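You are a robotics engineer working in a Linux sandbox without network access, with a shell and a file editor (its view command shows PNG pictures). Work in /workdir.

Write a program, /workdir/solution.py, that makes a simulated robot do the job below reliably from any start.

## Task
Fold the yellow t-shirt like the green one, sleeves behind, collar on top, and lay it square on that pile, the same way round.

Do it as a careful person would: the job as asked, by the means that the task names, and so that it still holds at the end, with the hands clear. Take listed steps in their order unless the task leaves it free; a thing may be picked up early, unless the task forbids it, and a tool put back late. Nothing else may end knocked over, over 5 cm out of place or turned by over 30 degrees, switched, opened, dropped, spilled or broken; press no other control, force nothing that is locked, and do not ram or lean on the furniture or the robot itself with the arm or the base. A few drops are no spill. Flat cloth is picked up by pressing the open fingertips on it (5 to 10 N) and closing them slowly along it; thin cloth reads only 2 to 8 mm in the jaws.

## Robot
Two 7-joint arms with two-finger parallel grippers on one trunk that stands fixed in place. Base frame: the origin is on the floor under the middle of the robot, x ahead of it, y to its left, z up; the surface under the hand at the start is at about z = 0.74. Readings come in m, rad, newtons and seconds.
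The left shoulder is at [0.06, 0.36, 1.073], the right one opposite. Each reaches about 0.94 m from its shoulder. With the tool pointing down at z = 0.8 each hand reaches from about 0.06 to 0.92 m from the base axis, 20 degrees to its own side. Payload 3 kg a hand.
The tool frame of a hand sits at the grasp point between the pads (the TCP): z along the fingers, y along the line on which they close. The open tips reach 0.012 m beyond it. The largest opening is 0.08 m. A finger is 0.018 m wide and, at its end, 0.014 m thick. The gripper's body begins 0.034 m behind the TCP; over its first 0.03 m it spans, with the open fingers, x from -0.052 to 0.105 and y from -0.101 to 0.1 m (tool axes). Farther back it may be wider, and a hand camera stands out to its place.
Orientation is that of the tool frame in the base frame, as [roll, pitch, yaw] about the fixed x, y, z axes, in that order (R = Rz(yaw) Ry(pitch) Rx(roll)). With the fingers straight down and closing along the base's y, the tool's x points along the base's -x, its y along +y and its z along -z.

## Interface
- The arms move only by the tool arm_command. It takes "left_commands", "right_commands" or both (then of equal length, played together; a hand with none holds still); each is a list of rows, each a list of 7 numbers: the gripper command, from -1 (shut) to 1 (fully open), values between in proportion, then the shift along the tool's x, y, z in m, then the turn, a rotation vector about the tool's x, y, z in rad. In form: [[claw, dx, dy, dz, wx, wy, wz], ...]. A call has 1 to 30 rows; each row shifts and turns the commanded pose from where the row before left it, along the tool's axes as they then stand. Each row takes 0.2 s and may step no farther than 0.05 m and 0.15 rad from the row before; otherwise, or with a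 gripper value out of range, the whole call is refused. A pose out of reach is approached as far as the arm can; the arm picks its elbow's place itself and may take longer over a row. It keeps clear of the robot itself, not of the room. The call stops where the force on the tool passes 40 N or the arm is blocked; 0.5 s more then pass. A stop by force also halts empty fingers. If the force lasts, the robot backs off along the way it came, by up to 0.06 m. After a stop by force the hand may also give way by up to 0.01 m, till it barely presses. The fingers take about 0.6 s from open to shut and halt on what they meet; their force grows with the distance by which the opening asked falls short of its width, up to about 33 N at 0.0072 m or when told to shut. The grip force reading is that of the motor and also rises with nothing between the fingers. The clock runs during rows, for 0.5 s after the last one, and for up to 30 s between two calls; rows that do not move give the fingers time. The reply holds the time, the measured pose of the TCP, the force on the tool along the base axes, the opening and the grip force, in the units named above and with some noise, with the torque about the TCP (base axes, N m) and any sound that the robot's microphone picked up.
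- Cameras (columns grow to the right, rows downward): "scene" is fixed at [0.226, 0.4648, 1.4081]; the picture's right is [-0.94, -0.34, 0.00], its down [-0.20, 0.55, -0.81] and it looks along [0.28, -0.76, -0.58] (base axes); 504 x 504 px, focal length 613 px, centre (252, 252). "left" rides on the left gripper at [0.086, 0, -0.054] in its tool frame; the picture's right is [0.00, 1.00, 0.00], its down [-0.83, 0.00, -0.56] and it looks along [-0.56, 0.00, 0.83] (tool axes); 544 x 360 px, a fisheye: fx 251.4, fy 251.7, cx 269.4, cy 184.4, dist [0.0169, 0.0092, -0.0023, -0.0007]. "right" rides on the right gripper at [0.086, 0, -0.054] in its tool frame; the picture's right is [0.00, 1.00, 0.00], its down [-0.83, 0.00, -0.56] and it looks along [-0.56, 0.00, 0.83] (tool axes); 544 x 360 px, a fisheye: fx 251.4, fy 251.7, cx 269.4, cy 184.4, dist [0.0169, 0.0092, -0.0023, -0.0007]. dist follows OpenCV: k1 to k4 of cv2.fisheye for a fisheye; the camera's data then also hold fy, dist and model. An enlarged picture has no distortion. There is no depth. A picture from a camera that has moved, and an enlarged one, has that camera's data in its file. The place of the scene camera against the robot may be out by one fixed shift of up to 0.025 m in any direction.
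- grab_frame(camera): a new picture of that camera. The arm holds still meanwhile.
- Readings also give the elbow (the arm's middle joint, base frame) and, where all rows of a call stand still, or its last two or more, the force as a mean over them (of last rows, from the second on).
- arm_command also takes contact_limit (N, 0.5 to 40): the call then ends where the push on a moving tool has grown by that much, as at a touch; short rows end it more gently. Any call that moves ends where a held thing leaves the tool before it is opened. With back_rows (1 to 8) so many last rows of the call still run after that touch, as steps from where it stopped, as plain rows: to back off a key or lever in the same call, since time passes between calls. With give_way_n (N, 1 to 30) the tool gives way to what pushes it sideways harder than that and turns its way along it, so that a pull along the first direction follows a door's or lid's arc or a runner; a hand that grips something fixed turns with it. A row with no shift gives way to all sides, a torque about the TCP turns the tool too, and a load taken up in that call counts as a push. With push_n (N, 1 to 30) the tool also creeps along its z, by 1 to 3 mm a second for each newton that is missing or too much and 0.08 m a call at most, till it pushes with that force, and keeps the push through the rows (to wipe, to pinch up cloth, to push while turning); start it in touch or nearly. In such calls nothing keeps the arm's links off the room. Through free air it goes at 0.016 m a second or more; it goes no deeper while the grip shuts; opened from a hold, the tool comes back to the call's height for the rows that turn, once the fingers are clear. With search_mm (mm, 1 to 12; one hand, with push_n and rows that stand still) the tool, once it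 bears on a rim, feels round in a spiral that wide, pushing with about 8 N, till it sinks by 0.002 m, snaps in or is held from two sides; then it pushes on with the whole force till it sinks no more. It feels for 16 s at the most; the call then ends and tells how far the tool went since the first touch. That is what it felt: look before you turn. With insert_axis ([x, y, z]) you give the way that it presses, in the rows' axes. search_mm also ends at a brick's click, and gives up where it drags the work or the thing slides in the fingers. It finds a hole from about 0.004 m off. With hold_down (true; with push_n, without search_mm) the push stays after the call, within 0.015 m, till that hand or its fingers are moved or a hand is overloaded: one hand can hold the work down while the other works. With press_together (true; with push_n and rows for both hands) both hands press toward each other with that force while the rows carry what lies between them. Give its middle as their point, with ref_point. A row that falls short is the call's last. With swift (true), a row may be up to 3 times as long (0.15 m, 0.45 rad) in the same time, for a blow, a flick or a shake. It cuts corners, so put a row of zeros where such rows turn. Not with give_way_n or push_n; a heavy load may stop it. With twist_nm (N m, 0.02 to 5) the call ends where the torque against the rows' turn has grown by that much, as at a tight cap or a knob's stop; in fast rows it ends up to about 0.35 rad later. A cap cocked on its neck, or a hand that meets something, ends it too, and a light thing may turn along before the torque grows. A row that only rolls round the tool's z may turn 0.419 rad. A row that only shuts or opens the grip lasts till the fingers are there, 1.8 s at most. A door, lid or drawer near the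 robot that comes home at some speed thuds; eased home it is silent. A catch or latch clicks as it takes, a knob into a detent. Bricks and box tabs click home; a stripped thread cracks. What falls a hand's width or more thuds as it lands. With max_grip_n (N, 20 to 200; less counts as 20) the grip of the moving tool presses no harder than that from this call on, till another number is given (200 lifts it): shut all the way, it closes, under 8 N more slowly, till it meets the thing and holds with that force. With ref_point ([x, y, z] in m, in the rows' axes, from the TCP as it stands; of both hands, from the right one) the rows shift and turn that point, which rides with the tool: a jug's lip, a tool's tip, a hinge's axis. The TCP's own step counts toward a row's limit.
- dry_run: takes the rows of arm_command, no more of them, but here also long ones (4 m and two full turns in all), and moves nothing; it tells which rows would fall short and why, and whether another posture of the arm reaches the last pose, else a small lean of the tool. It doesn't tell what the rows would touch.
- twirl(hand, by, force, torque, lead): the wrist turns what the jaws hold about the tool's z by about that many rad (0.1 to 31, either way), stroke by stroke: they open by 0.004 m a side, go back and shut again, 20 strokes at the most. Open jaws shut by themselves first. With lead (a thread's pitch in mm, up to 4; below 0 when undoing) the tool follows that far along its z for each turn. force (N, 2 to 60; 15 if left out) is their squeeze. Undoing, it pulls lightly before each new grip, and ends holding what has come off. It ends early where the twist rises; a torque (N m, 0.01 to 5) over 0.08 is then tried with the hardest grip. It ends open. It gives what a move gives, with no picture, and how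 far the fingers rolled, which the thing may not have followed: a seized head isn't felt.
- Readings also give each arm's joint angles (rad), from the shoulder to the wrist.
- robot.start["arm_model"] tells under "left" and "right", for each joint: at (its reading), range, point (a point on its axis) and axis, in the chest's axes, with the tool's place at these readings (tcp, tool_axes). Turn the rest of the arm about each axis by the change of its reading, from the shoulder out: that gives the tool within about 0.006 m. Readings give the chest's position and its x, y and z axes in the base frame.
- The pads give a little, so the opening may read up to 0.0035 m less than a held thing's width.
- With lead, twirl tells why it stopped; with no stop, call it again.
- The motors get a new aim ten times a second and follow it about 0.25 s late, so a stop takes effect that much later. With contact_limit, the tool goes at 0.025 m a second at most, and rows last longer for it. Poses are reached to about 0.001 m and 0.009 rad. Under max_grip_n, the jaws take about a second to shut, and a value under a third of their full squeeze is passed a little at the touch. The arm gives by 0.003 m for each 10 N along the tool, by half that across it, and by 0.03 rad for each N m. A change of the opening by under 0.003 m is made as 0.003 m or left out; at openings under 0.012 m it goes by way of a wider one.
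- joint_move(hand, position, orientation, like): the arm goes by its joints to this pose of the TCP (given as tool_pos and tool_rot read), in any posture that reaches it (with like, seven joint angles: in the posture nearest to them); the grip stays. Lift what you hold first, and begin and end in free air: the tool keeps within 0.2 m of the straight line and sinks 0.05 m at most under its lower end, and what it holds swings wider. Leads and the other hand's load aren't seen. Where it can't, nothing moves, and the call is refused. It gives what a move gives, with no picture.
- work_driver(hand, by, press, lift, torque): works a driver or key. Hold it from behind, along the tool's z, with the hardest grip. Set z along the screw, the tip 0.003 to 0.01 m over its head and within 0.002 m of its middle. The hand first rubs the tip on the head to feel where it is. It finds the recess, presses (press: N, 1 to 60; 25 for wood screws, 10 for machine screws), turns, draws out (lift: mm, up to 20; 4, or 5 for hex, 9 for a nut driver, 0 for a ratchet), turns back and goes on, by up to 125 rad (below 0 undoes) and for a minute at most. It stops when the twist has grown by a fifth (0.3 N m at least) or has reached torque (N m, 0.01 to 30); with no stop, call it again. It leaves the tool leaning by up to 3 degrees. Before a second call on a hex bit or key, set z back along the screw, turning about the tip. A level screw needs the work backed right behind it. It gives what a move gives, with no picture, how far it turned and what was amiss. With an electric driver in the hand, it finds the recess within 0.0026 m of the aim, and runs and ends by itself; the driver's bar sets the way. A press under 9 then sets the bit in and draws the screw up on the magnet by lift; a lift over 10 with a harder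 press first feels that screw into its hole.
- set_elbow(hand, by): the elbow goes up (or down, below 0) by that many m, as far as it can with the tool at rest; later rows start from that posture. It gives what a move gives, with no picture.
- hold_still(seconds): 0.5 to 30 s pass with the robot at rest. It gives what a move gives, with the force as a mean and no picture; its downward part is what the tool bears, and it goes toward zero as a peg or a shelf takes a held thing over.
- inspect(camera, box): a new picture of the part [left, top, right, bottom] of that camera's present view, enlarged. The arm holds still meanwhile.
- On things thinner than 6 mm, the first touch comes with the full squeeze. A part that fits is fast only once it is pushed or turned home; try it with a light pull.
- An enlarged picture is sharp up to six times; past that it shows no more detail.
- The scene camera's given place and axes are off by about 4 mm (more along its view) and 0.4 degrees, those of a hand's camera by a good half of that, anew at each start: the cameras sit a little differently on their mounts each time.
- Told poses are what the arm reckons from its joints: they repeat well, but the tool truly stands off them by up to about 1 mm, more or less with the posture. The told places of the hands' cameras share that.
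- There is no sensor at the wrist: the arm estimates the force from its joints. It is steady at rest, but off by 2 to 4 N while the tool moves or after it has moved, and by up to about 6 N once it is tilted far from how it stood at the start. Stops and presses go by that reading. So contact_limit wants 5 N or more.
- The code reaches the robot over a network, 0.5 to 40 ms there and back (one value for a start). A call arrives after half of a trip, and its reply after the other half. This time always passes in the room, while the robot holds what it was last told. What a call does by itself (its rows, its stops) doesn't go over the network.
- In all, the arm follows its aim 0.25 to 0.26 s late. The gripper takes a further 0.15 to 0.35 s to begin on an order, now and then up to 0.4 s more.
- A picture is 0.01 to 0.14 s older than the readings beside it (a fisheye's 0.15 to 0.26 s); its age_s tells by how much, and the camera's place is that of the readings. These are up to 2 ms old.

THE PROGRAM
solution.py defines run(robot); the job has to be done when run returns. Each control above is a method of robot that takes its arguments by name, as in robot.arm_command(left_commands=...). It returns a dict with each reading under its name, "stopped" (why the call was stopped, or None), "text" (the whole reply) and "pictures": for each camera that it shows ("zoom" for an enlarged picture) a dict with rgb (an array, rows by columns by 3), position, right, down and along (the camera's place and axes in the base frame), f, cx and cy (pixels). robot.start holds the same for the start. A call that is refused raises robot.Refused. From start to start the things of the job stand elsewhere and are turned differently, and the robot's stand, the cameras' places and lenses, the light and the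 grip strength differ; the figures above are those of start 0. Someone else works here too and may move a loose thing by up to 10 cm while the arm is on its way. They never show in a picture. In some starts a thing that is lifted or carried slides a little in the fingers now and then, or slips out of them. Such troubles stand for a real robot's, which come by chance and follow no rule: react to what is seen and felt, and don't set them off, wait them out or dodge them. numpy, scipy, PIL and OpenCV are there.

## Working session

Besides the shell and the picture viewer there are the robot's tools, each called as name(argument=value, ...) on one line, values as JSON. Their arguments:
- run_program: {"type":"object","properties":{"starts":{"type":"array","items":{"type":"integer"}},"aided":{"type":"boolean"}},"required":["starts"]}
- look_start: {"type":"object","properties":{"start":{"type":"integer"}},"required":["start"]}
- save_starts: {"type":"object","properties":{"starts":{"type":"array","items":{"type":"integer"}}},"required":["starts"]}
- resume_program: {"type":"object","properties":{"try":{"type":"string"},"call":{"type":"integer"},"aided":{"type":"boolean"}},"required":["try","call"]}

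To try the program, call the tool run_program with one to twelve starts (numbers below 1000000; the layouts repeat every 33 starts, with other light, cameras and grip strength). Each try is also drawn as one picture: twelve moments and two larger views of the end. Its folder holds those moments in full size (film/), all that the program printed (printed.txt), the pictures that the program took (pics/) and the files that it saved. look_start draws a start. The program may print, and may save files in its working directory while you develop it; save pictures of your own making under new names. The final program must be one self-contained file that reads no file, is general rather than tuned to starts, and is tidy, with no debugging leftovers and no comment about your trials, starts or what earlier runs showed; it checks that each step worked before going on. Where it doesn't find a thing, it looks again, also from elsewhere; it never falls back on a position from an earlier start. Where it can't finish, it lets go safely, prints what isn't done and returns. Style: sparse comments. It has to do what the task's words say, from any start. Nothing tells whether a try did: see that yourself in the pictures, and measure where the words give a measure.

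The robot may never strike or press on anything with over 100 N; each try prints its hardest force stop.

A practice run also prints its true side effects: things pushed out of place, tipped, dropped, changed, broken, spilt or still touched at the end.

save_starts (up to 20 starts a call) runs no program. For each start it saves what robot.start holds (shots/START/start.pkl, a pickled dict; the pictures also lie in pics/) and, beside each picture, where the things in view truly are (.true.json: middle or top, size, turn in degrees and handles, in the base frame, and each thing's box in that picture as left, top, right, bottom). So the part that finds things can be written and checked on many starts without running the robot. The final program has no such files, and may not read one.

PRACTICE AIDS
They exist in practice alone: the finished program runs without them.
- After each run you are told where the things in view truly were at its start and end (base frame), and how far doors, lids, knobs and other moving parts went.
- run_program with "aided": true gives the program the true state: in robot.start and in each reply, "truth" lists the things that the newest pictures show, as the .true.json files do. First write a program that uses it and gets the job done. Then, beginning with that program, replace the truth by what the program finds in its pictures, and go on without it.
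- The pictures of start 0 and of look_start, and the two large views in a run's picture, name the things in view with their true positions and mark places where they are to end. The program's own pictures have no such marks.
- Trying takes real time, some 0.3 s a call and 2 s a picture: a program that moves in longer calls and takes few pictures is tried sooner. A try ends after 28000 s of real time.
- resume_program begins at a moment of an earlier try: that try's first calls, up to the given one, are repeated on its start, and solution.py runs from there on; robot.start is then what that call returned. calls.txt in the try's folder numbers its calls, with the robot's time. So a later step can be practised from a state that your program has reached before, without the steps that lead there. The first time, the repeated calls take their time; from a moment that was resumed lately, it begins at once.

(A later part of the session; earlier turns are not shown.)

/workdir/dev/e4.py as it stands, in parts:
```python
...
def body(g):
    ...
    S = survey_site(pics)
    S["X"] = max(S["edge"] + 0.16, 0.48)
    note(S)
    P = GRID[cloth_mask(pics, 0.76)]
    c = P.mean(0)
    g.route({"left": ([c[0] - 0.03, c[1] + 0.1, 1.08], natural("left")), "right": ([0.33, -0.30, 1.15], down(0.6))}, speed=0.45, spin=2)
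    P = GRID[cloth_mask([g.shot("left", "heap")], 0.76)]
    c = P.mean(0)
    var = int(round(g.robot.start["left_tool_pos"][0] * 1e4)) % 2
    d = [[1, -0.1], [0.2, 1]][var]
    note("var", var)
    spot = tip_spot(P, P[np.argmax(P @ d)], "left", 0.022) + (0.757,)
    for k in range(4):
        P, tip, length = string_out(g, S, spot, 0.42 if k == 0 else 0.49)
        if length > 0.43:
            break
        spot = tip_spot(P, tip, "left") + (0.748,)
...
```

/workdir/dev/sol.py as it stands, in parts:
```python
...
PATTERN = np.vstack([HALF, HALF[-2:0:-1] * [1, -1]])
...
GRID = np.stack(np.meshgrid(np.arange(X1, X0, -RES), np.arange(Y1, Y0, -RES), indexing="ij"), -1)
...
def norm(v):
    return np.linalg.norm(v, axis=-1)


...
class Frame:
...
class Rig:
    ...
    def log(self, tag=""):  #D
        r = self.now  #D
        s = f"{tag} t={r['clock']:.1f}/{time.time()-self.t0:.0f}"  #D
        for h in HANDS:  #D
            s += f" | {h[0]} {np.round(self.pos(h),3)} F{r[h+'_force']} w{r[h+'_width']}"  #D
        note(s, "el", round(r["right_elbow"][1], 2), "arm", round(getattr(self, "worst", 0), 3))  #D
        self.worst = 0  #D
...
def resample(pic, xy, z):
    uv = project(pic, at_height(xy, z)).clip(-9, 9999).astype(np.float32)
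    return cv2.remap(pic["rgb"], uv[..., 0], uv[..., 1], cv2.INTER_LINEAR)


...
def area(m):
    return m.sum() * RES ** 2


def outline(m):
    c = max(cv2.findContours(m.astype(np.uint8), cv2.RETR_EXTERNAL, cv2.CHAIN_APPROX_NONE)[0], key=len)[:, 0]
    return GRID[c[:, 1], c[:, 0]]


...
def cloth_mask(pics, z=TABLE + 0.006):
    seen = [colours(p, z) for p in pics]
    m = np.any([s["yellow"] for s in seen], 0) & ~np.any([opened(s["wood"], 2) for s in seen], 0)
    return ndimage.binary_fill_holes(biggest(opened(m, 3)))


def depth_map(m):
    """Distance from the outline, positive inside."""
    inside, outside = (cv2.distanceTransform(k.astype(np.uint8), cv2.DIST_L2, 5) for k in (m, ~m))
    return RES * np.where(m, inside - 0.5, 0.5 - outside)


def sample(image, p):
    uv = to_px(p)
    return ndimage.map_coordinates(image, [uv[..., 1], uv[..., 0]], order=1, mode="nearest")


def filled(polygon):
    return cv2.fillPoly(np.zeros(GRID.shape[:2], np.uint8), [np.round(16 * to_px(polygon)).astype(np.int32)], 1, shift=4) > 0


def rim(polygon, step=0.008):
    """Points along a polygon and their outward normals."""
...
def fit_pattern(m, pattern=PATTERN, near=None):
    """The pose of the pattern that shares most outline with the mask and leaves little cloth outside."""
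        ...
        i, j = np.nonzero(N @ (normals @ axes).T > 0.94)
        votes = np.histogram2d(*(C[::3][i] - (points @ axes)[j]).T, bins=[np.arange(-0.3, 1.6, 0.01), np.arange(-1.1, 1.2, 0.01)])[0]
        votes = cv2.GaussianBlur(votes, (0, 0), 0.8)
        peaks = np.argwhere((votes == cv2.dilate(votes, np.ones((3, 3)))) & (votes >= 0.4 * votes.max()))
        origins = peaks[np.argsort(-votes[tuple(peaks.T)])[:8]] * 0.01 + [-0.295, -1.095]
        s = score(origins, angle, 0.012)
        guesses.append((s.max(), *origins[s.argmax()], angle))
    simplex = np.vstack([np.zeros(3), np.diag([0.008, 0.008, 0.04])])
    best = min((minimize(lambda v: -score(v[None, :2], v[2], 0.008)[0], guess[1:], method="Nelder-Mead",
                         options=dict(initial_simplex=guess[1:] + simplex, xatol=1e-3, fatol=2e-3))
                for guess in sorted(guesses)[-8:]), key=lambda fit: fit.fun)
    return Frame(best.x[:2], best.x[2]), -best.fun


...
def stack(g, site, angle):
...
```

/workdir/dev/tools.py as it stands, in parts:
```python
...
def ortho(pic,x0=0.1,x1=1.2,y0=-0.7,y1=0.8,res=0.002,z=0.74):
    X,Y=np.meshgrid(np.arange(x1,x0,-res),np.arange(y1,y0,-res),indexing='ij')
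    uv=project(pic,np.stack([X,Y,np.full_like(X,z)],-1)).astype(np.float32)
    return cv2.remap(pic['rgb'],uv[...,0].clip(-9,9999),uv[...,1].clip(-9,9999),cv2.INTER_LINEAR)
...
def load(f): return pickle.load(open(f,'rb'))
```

View /workdir/dev/m1.png

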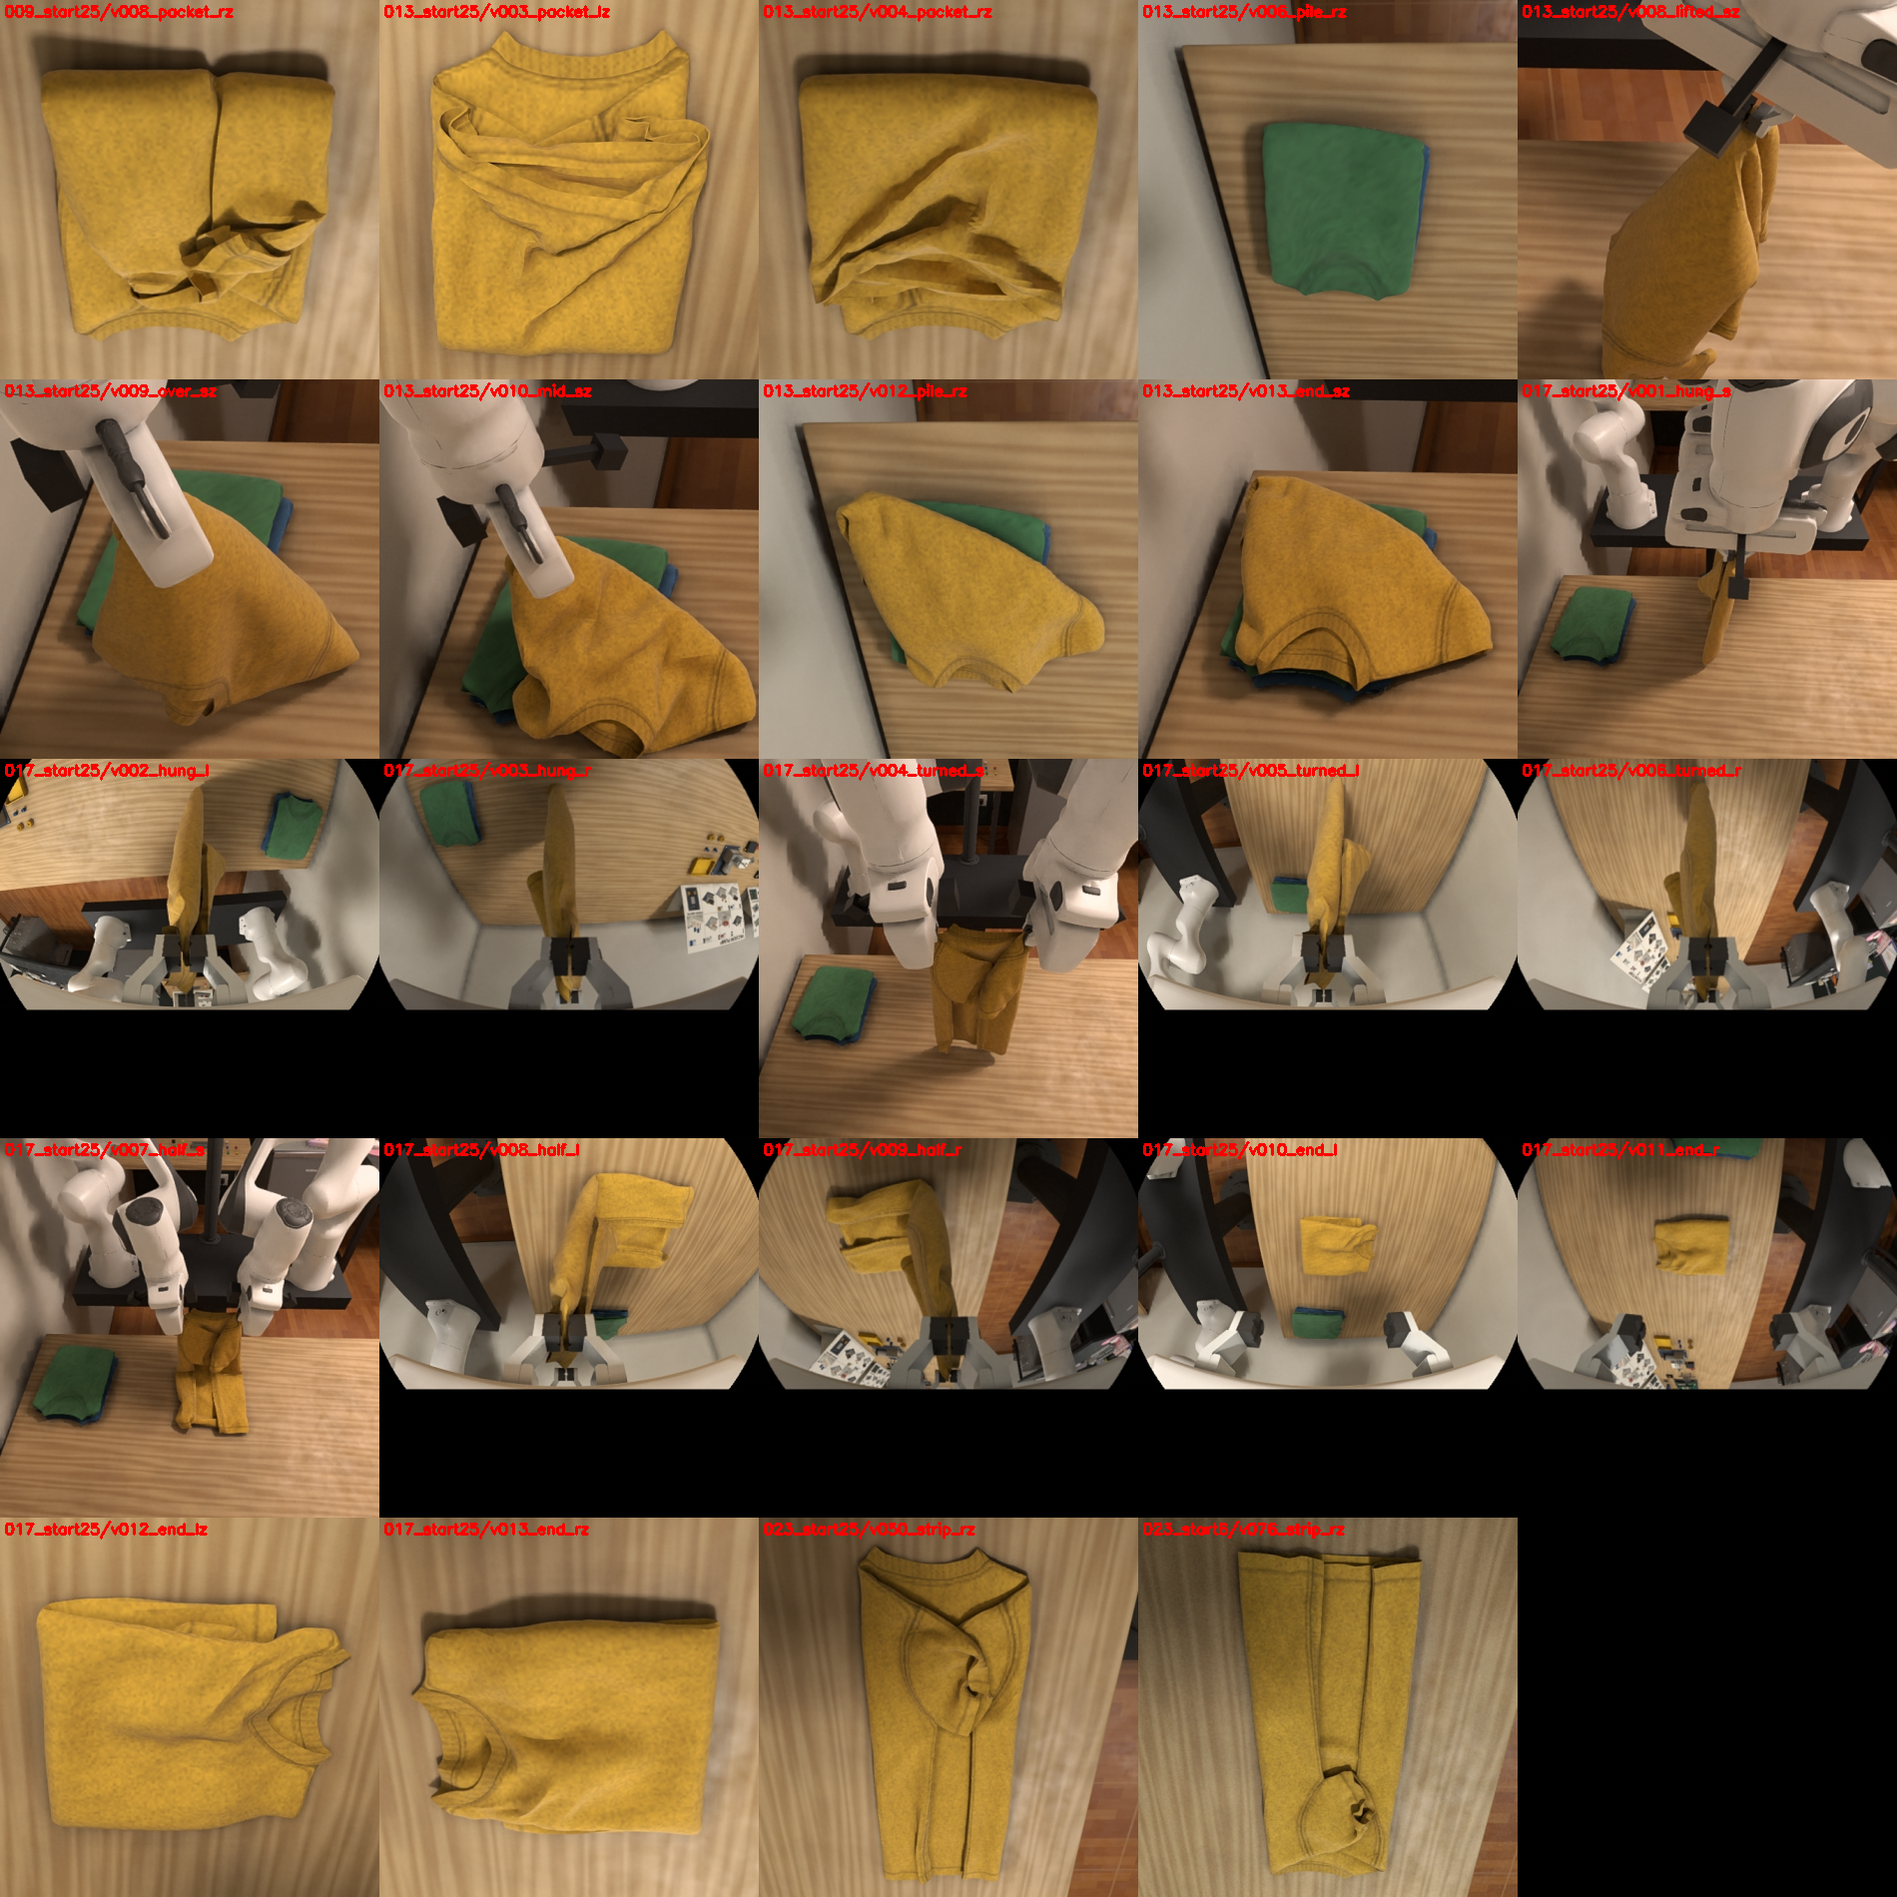

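```bash
cd /workdir; cat runs/023_start*/log.txt | grep -e '^  shut' -e '^  near' | python3 -c "
import sys,re,numpy as np
rows=[]
def parse(l):
    t,r=map(float,re.search(r't=([\d.]+)/(\d+)',l).groups())
    H=re.findall(r'\[([^\]]*)\] F\[([^\]]*)\] w([-\d.]+)',l)
    return t,r,[(float(p.split()[2]),float(f.split(',')[2]),float(w)) for p,f,w in H]
for l in sys.stdin:
    if l.startswith('  near'): a=parse(l)
    else:
        b=parse(l); act=[i for i in (0,1) if a[2][i][2]>0.02 and b[2][i][2]<0.02]
        rows.append((len(act),b[0]-a[0],b[1]-a[1],[(a[2][i][:2],b[2][i]) for i in act]))
for n in (1,2):
    R=[r for r in rows if r[0]==n]; print(n,len(R),'sim',np.mean([r[1] for r in R]),'real',np.mean([r[2] for r in R]),np.histogram([r[1] for r in R],[0,3,4,5,6,7,8,9,11,14])[0])
R=[r for r in rows if r[0]==2]
for r in sorted(R,key=lambda r:r[1])[::4]: print(round(r[1],1),int(r[2]),r[3])
print('total real in pinches',sum(r[2] for r in rows))
"; grep -h '^end' runs/023_start*/log.txt | cut -c1-22 | tr '\n' ' '; echo; cut -c1-24 runs/023_start2/log.txt | grep 't=' | tr '\n' ';' | sed 's/  */ /g; s/ |[^;]*//g'
```

```text
1 109 sim 5.101834862385318 real 77.4862385321101 [20 36  7  3  3 35  2  0  3]
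2 85 sim 7.491764705882355 real 138.4470588235294 [ 3  3  3  0  3 58  5  2  8]
1.7 23 [((0.758, -0.7), (0.752, 0.7, 0.0113)), ((0.758, -0.3), (0.757, 2.5, 0.012))]
3.5 44 [((0.758, -0.7), (0.755, 4.5, 0.0048)), ((0.758, -0.9), (0.756, 4.7, 0.0041))]
4.3 53 [((0.758, -0.8), (0.755, 6.6, 0.0037)), ((0.757, 1.8), (0.757, 5.3, 0.0044))]
7.0 187 [((0.759, 2.3), (0.757, 5.9, 0.0)), ((0.759, 1.9), (0.758, 6.3, 0.0041))]
7.1 144 [((0.758, 1.6), (0.755, 5.8, 0.0029)), ((0.759, -0.3), (0.757, 7.1, 0.0035))]
7.2 144 [((0.758, 1.1), (0.755, 5.9, 0.0032)), ((0.759, 3.5), (0.758, 5.8, 0.0052))]
7.3 91 [((0.758, 2.0), (0.756, 5.9, 0.0035)), ((0.76, 1.3), (0.752, 5.8, 0.0035))]
7.3 159 [((0.758, 0.4), (0.755, 6.4, 0.0042)), ((0.758, 0.4), (0.755, 5.9, 0.0039))]
7.3 148 [((0.757, -1.3), (0.754, 6.1, 0.0046)), ((0.756, 1.3), (0.755, 5.5, 0.0043))]
7.4 192 [((0.757, 1.5), (0.755, 5.8, 0.0037)), ((0.756, 1.8), (0.756, 6.2, 0.0037))]
7.4 70 [((0.756, -0.6), (0.756, 5.9, 0.0038)), ((0.755, 0.4), (0.755, 5.8, 0.0048))]
7.5 159 [((0.758, 0.4), (0.754, 6.0, 0.0039)), ((0.757, 2.1), (0.755, 6.0, 0.0034))]
7.5 151 [((0.757, 1.4), (0.754, 6.2, 0.0038)), ((0.758, 0.1), (0.755, 5.5, 0.0034))]
7.5 91 [((0.758, 0.4), (0.755, 6.2, 0.0041)), ((0.759, 1.7), (0.756, 6.9, 0.0065))]
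7.7 139 [((0.76, 0.2), (0.755, 6.2, 0.0048)), ((0.759, 0.7), (0.756, 4.8, 0.0039))]
7.7 153 [((0.758, 1.5), (0.757, 6.1, 0.0035)), ((0.757, -0.8), (0.755, 6.9, 0.0038))]
7.8 112 [((0.758, 0.3), (0.754, 5.6, 0.0038)), ((0.759, 1.0), (0.757, 6.0, 0.0065))]
7.9 206 [((0.762, 9.5), (0.762, 6.1, 0.0065)), ((0.758, 0.4), (0.755, 5.9, 0.004))]
8.1 85 [((0.756, 1.1), (0.755, 6.1, 0.0044)), ((0.756, 0.1), (0.755, 5.4, 0.0037))]
10.3 106 [((0.757, 1.2), (0.756, 5.0, 0.0048)), ((0.756, 0.9), (0.756, 6.1, 0.0061))]
11.9 280 [((0.758, 0.4), (0.754, 5.8, 0.0041)), ((0.757, -1.1), (0.755, 7.0, 0.0046))]
11.9 105 [((0.757, 2.0), (0.755, 6.1, 0.0033)), ((0.757, 1.7), (0.755, 6.3, 0.0041))]
total real in pinches 20214.0
end t=694.3/8777 | l [ end t=409.7/6258 | l [ end t=1159.9/12682 | l end t=444.2/4938 | l [ end t=776.1/9071 | l [ end t=434.3/6353 | l [ end t=499.8/7063 | l [ end t=805.4/10003 | l  
flat t=6.0/31; near t=11.9/73; shut t=14.4/138; near t=29.9/433; shut t=37.2/571; near t=55.8/827; shut t=58.3/855; near t=76.9/1074; shut t=84.6/1176; near t=96.0/1320; shut t=103.1/1417;flat t=113.6/1556; near t=117.2/1569; shut t=120.3/1611; hung t=124.5/1686; laid t=128.6/1745;flat t=132.8/1785; near t=139.0/1798; shut t=147.3/1900; near t=164.9/2079; shut t=168.5/2115; near t=180.0/2255; shut t=183.9/2296;flat t=195.8/2431; near t=201.1/2450; shut t=205.2/2547; hung t=209.1/2668; laid t=213.3/2780;flat t=218.1/2846; near t=222.5/2864; shut t=234.4/3183; hung t=239.4/3291; laid t=243.7/3387;flat t=248.4/3450; near t=252.0/3467; shut t=259.3/3633; hung t=262.4/3708; laid t=266.6/3819;flat t=271.3/3867; near t=275.4/3879; shut t=282.7/4038; hung t=288.1/4165; laid t=293.1/4291; folded t=296.0/4364;one t=300.6/4432; near t=305.1/4449; shut t=312.6/4608; folded t=316.9/4743;strip t=321.4/4824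; down t=333.9/4849; slid t=337.6/4861;strip t=346.0/4885; near t=351.9/4943; shut t=359.4/5192; hung t=363.0/5332; turned t=365.4/5436; lower t=371.4/5647; upper t=375.1/5805; down t=396.1/6054; slid t=399.9/6218;end t=409.7/6258;
```

```bash
cd /workdir; python3 - <<'E'
from dev.tools import *
import re
ims=[];lab=[]
for s in (2,3,4,5,6,9,10,25):
    fs=[f for f in sorted(glob.glob(f'runs/023_start{s}/v*_trail_rz.pkl'))][:4]
    L=re.findall(r'length ([\d.]+)',open(f'runs/023_start{s}/log.txt').read())
    for k,f in enumerate(fs):
        p=load(f); st=p['state']; h=st['left_tool_pos']
        im=ortho(p,h[0]-0.17,h[0]+0.17,h[1]-0.55,h[1]+0.05,0.6/470,z=0.745)[...,::-1].copy()
        cv2.putText(im,f"{s} {f.split('/')[-1][1:4]} L{L[k]} w{st['left_width']}",(4,16),0,0.55,(0,0,255),2)
        ims.append(im[:266,:470])
cv2.imwrite('dev/m1.png',np.vstack([np.hstack(ims[i:i+4]) for i in range(0,32,4)]))
E
```

```text
(no output)
```

View /workdir/dev/m1.png

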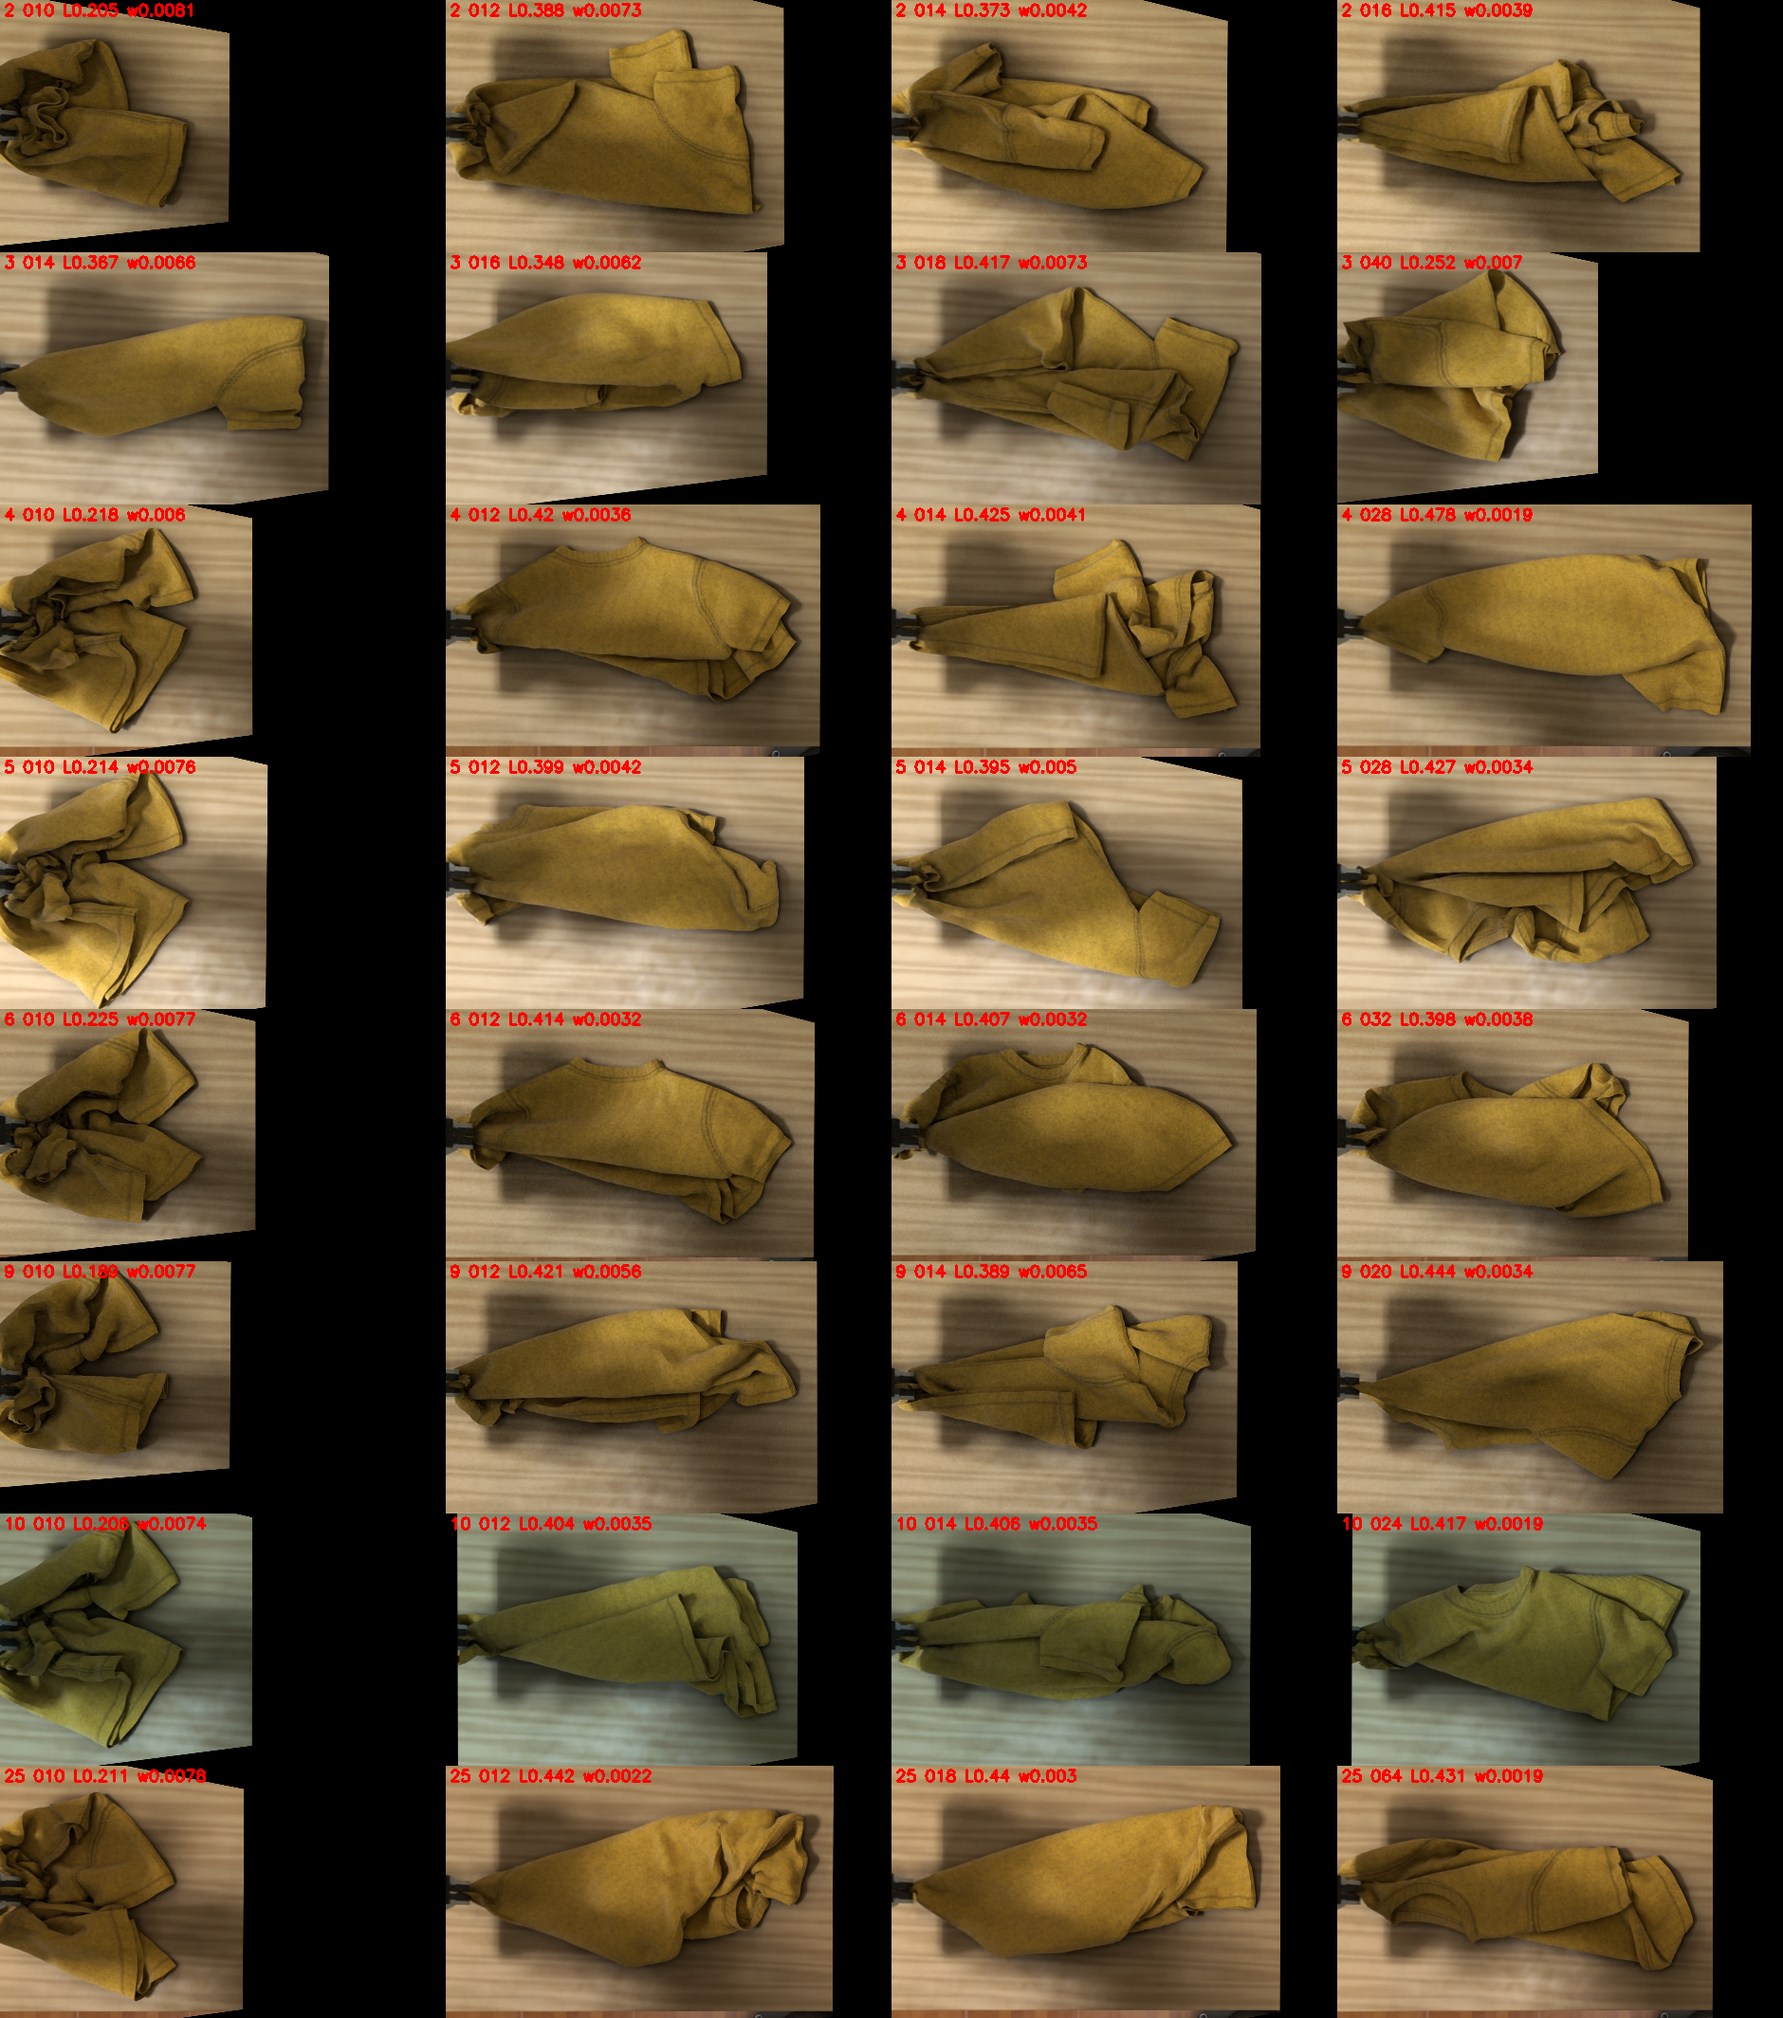

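```bash
cd /workdir; cp dev/sol.py dev/sol_v2.py; cat > dev/data.py <<'E'
"""cache of masks and pictures of the two-hand views"""
import sys,glob,pickle,os,numpy as np
sys.path.insert(0,'/workdir/dev')
import sol_v2 as S
S.note=lambda *a:None
def views(run,tags=('flat','one','strip')):
    for f in sorted(glob.glob(f'runs/{run}/v*_rz.pkl')):
        tag=f.split('_')[-2]
        if tag not in tags: continue
        n=int(f.split('/')[-1][1:4]); l=f.replace(f'v{n:03d}',f'v{n-1:03d}').replace('_rz','_lz')
        if not os.path.exists(l): continue
        yield f.split('start')[1].split('/')[0]+' '+str(n),tag,[pickle.load(open(k,'rb')) for k in (l,f)]
if __name__=='__main__':
    out=[]
    for name,tag,pics in views('023_start*',('flat',)):
        m=S.cloth_mask(pics)
        if S.area(m)<0.045: continue
        if out and (m^out[-1]['m']).sum()<0.03*m.sum(): continue
        F,sc=S.fit_pattern(m)
        out.append(dict(name=name,m=m,pics=pics,F=(F.origin,F.angle),sc=sc))
    pickle.dump(out,open('dev/flat023.pkl','wb')); print(len(out))
E
time python3 dev/data.py; python3 - <<'E'
import sys; sys.path.insert(0,'dev')
import pickle,cv2,numpy as np, sol_v2 as S
D=pickle.load(open('dev/flat023.pkl','rb'))
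q=np.stack(np.meshgrid(np.arange(-0.03,0.11,0.001),np.arange(0.095,-0.095,-0.001),indexing='ij'),-1)
ims=[]
for i,d in enumerate(D):
    F=S.Frame(*d['F']); 
    p=min(d['pics'],key=lambda p:np.linalg.norm(np.array(p['position'][:2])-F.origin))
    im=S.resample(p,F.out(q),0.745)[...,::-1].copy()
    cv2.putText(im,f"{i}: {d['name']}",(2,12),0,0.45,(0,0,255),1); ims.append(im)
while len(ims)%10: ims.append(0*ims[0])
cv2.imwrite('dev/m1.png',np.vstack([np.hstack(ims[i:i+10]) for i in range(0,len(ims),10)]))
E
```

```text
98
real	0m28.942s
user	0m26.545s
sys	0m2.123s
```

View /workdir/dev/m1.png

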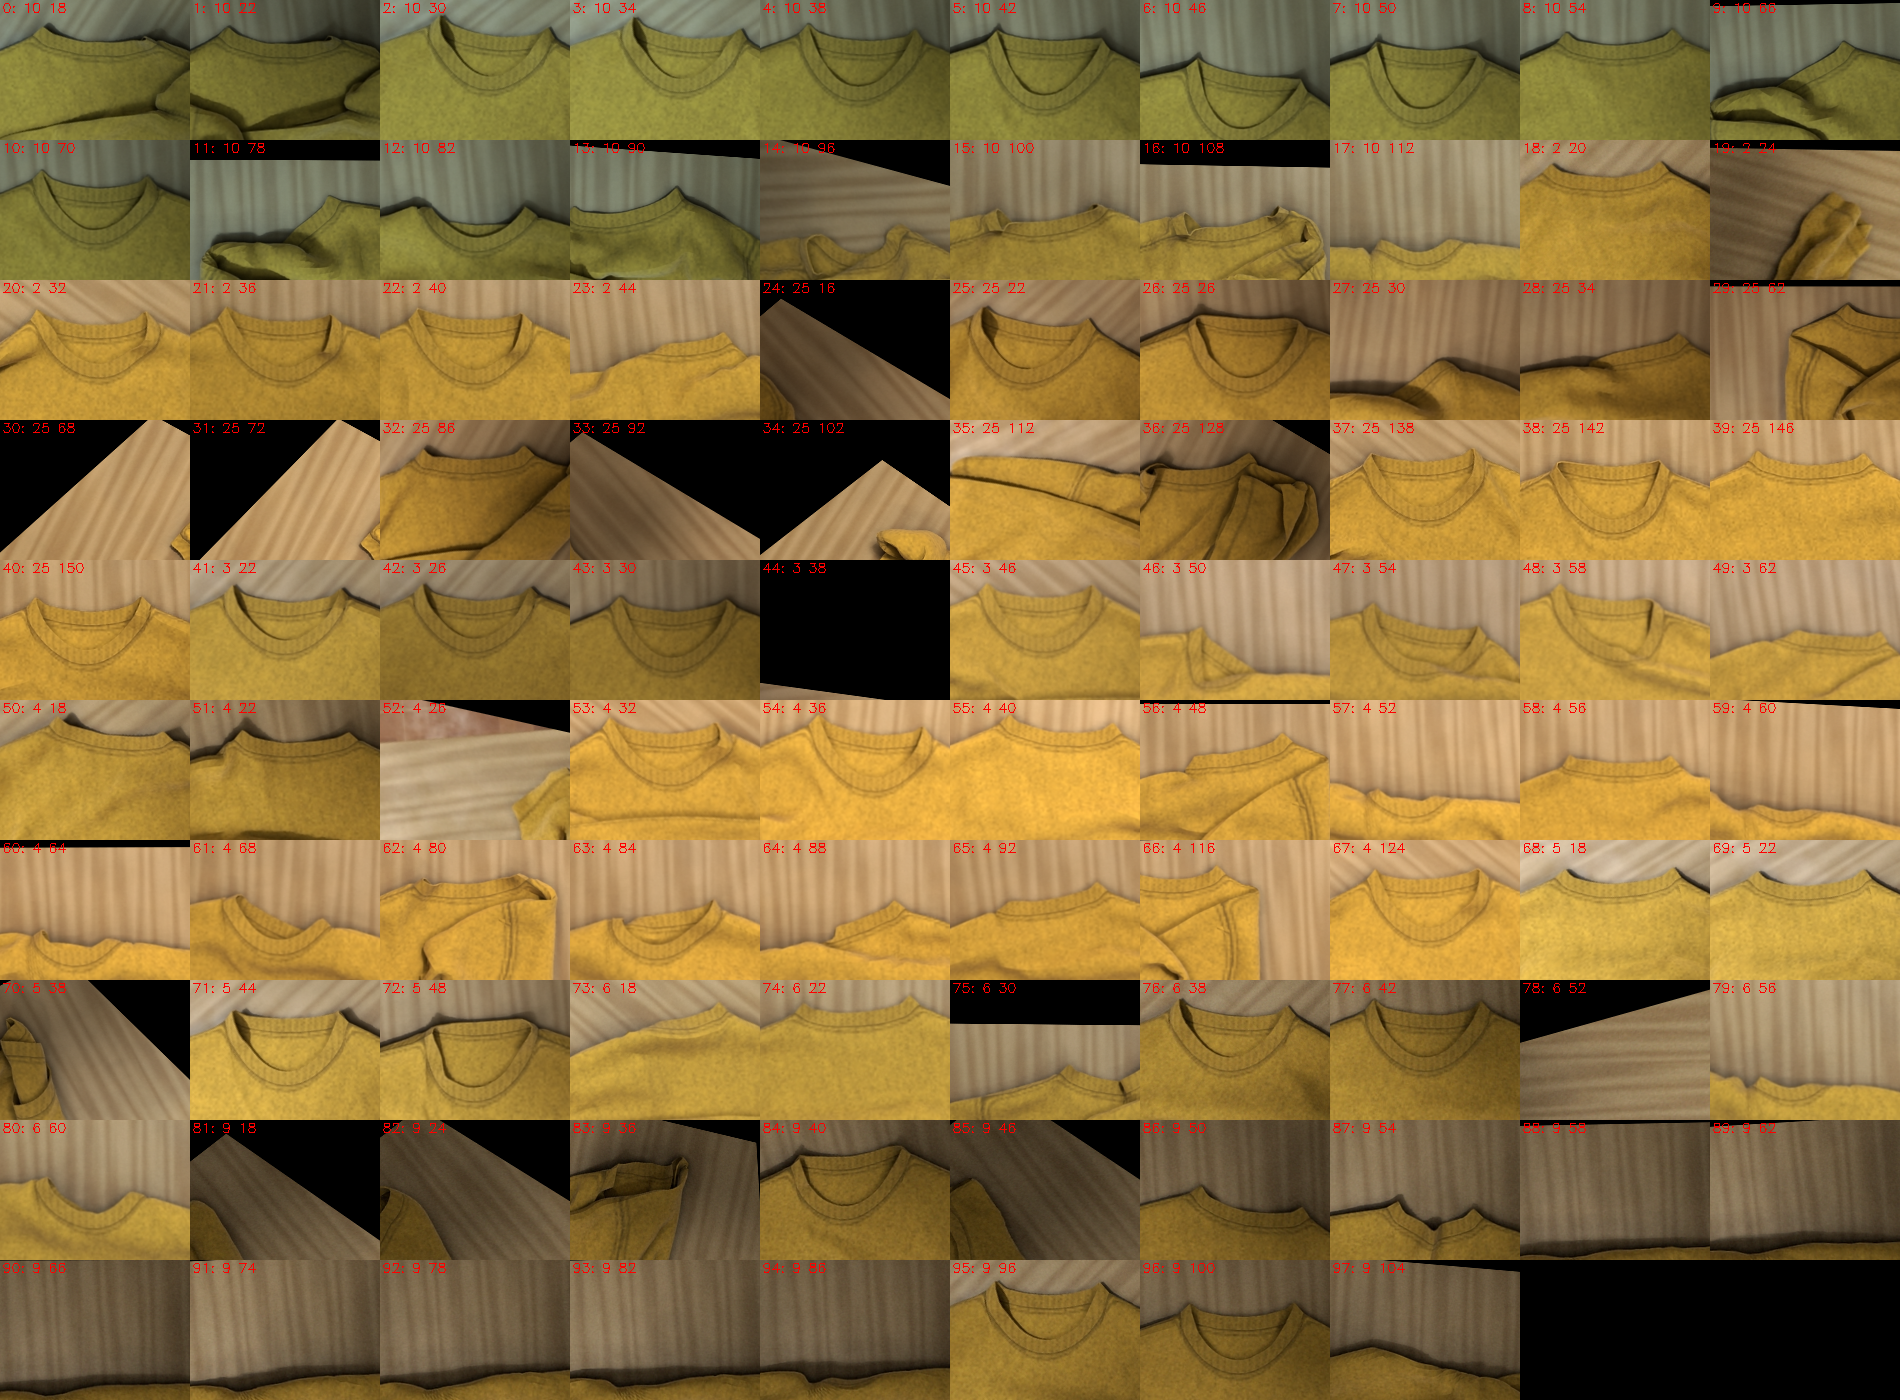

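```bash
cd /workdir; cat > dev/t3.py <<'E'
import sys; sys.path.insert(0,'dev')
import pickle,cv2,numpy as np, sol_v2 as S, time
from sol_v2 import *
S.note=lambda *a:None
def fit_pattern(m, pattern=PATTERN, near=None, part=None, stray_weight=1.5, bare_weight=0.0):
    depth, shape = depth_map(m), depth_map(filled(pattern + [0.4, 0]))
    points, normals = rim(pattern, 0.005 if part else 0.008)
    if part: 
        k=part(points); points,normals=points[k],normals[k]
    cloth = GRID[::5, ::5][m[::5, ::5]]
    chest=np.array([[s,t] for s in (0.06,0.1,0.14) for t in np.linspace(-0.12,0.12,5)])
    def score(origins, angle, band):
        axes = Frame([0, 0], angle).axes
        inner, outer = (np.clip(sample(depth, origins[:, None] + (points + s * band * normals) @ axes) / band, -1, 1) for s in (-1, 1))
        stray = np.clip(-sample(shape, (cloth - origins[:, None]) @ axes.T + [0.4, 0]) / 0.02, 0, 1)
        bare=np.clip(-sample(depth, origins[:, None]+chest@axes)/0.02,0,1)
        return (np.clip((inner - outer) / 2, 0, 1) ** 2).mean(1) - stray_weight * stray.mean(1)-bare_weight*bare.mean(1)
    C = outline(m)
    N = (np.roll(C, -4, 0) - np.roll(C, 4, 0))[::3]
    N = np.sign(cv2.contourArea(C.astype(np.float32), True)) * np.c_[N[:, 1], -N[:, 0]] / (norm(N)[:, None] + 1e-9)
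    guesses = []
    for angle in np.radians(np.arange(0, 360, 5)) if near is None else near + np.radians(np.arange(-20, 21, 4)):
        axes = Frame([0, 0], angle).axes
        i, j = np.nonzero(N @ (normals @ axes).T > 0.94)
        votes = np.histogram2d(*(C[::3][i] - (points @ axes)[j]).T, bins=[np.arange(-0.3, 1.6, 0.01), np.arange(-1.1, 1.2, 0.01)])[0]
        votes = cv2.GaussianBlur(votes, (0, 0), 0.8)
        peaks = np.argwhere((votes == cv2.dilate(votes, np.ones((3, 3)))) & (votes >= 0.4 * votes.max()))
        origins = peaks[np.argsort(-votes[tuple(peaks.T)])[:8]] * 0.01 + [-0.295, -1.095]
        s = score(origins, angle, 0.012)
        guesses.append((s.max(), *origins[s.argmax()], angle))
    simplex = np.vstack([np.zeros(3), np.diag([0.008, 0.008, 0.04])])
    best = min((minimize(lambda v: -score(v[None, :2], v[2], 0.008)[0], guess[1:], method="Nelder-Mead",
                         options=dict(initial_simplex=guess[1:] + simplex, xatol=1e-3, fatol=2e-3))
                for guess in sorted(guesses)[-8:]), key=lambda fit: fit.fun)
    return Frame(best.x[:2], best.x[2]), -best.fun

def stitch(pics,F,z,centre,radii,spread):
    """How plainly a dark line runs round the neck within these radii."""
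    r,a=np.meshgrid(np.arange(radii[0]-0.008,radii[1]+0.008,0.0007),np.linspace(-spread,spread,25*4),indexing='ij')
    q=np.stack([centre+r*np.cos(a),r*np.sin(a)],-1)
    best=0
    for pic in pics:
        rgb=resample(pic,F.out(q),z).astype(np.float32)
        lum=np.log(rgb[...,:2].mean(-1)+4).reshape(len(r),-1,4).mean(-1)
        lum=ndimage.gaussian_filter1d(lum,1.0,axis=0)
        dark=(np.minimum(lum[:-10],lum[10:])-lum[5:-5])[6:-6].clip(-0.02,0.06)
        total=dark[:,0]
        for column in dark.T[1:]:
            total=column+np.max([ndimage.shift(total,k,order=0,cval=-9)-0.004*k*k for k in (-2,-1,0,1,2)],0)
        best=max(best,total.max()/dark.shape[1])
    return best
if __name__=='__main__':
  D=pickle.load(open('dev/flat023.pkl','rb'))
  q=np.stack(np.meshgrid(np.arange(-0.03,0.11,0.0015),np.arange(0.19,-0.19,-0.002),indexing='ij'),-1)
  q=np.stack(np.meshgrid(np.arange(-0.03,0.15,0.002),np.arange(0.19,-0.19,-0.002),indexing='ij'),-1)
  out=[];t0=time.time()
  for i,d in enumerate(D):
    F,sc=fit_pattern(d['m'],part=lambda P:(P[:,0]<0.07),stray_weight=1.0,bare_weight=1.0)
    d['F2']=(F.origin,F.angle); d['sc2']=sc
    fr=stitch(d['pics'],F,0.745,0.005,(0.045,0.07),0.8); bk=stitch(d['pics'],F,0.745,-0.1,(0.12,0.142),0.35)
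    p=min(d['pics'],key=lambda p:np.linalg.norm(np.array(p['position'][:2])-F.origin))
    im=S.resample(p,F.out(q),0.745)[...,::-1].copy()
    cv2.polylines(im,[np.round(np.c_[(0.19-PATTERN[:,1])/0.002,(PATTERN[:,0]+0.03)/0.002]).astype(np.int32)],True,(255,0,0),1)
    im=np.vstack([np.zeros((16,190,3),np.uint8),im])
    cv2.putText(im,f"{i}: {sc:.2f} f{fr*1e3:.0f} b{bk*1e3:.0f}",(2,12),0,0.5,(255,255,255),1); out.append((sc,im))
  print(time.time()-t0); pickle.dump(D,open('dev/flat023.pkl','wb'))
  ims=[im for _,im in sorted(out,key=lambda o:-o[0])]
  while len(ims)%10: ims.append(0*ims[0])
  cv2.imwrite('dev/m1.png',np.vstack([np.hstack(ims[i:i+10]) for i in range(0,len(ims),10)]))
E
python3 dev/t3.py
```

```text
18.439222812652588
```

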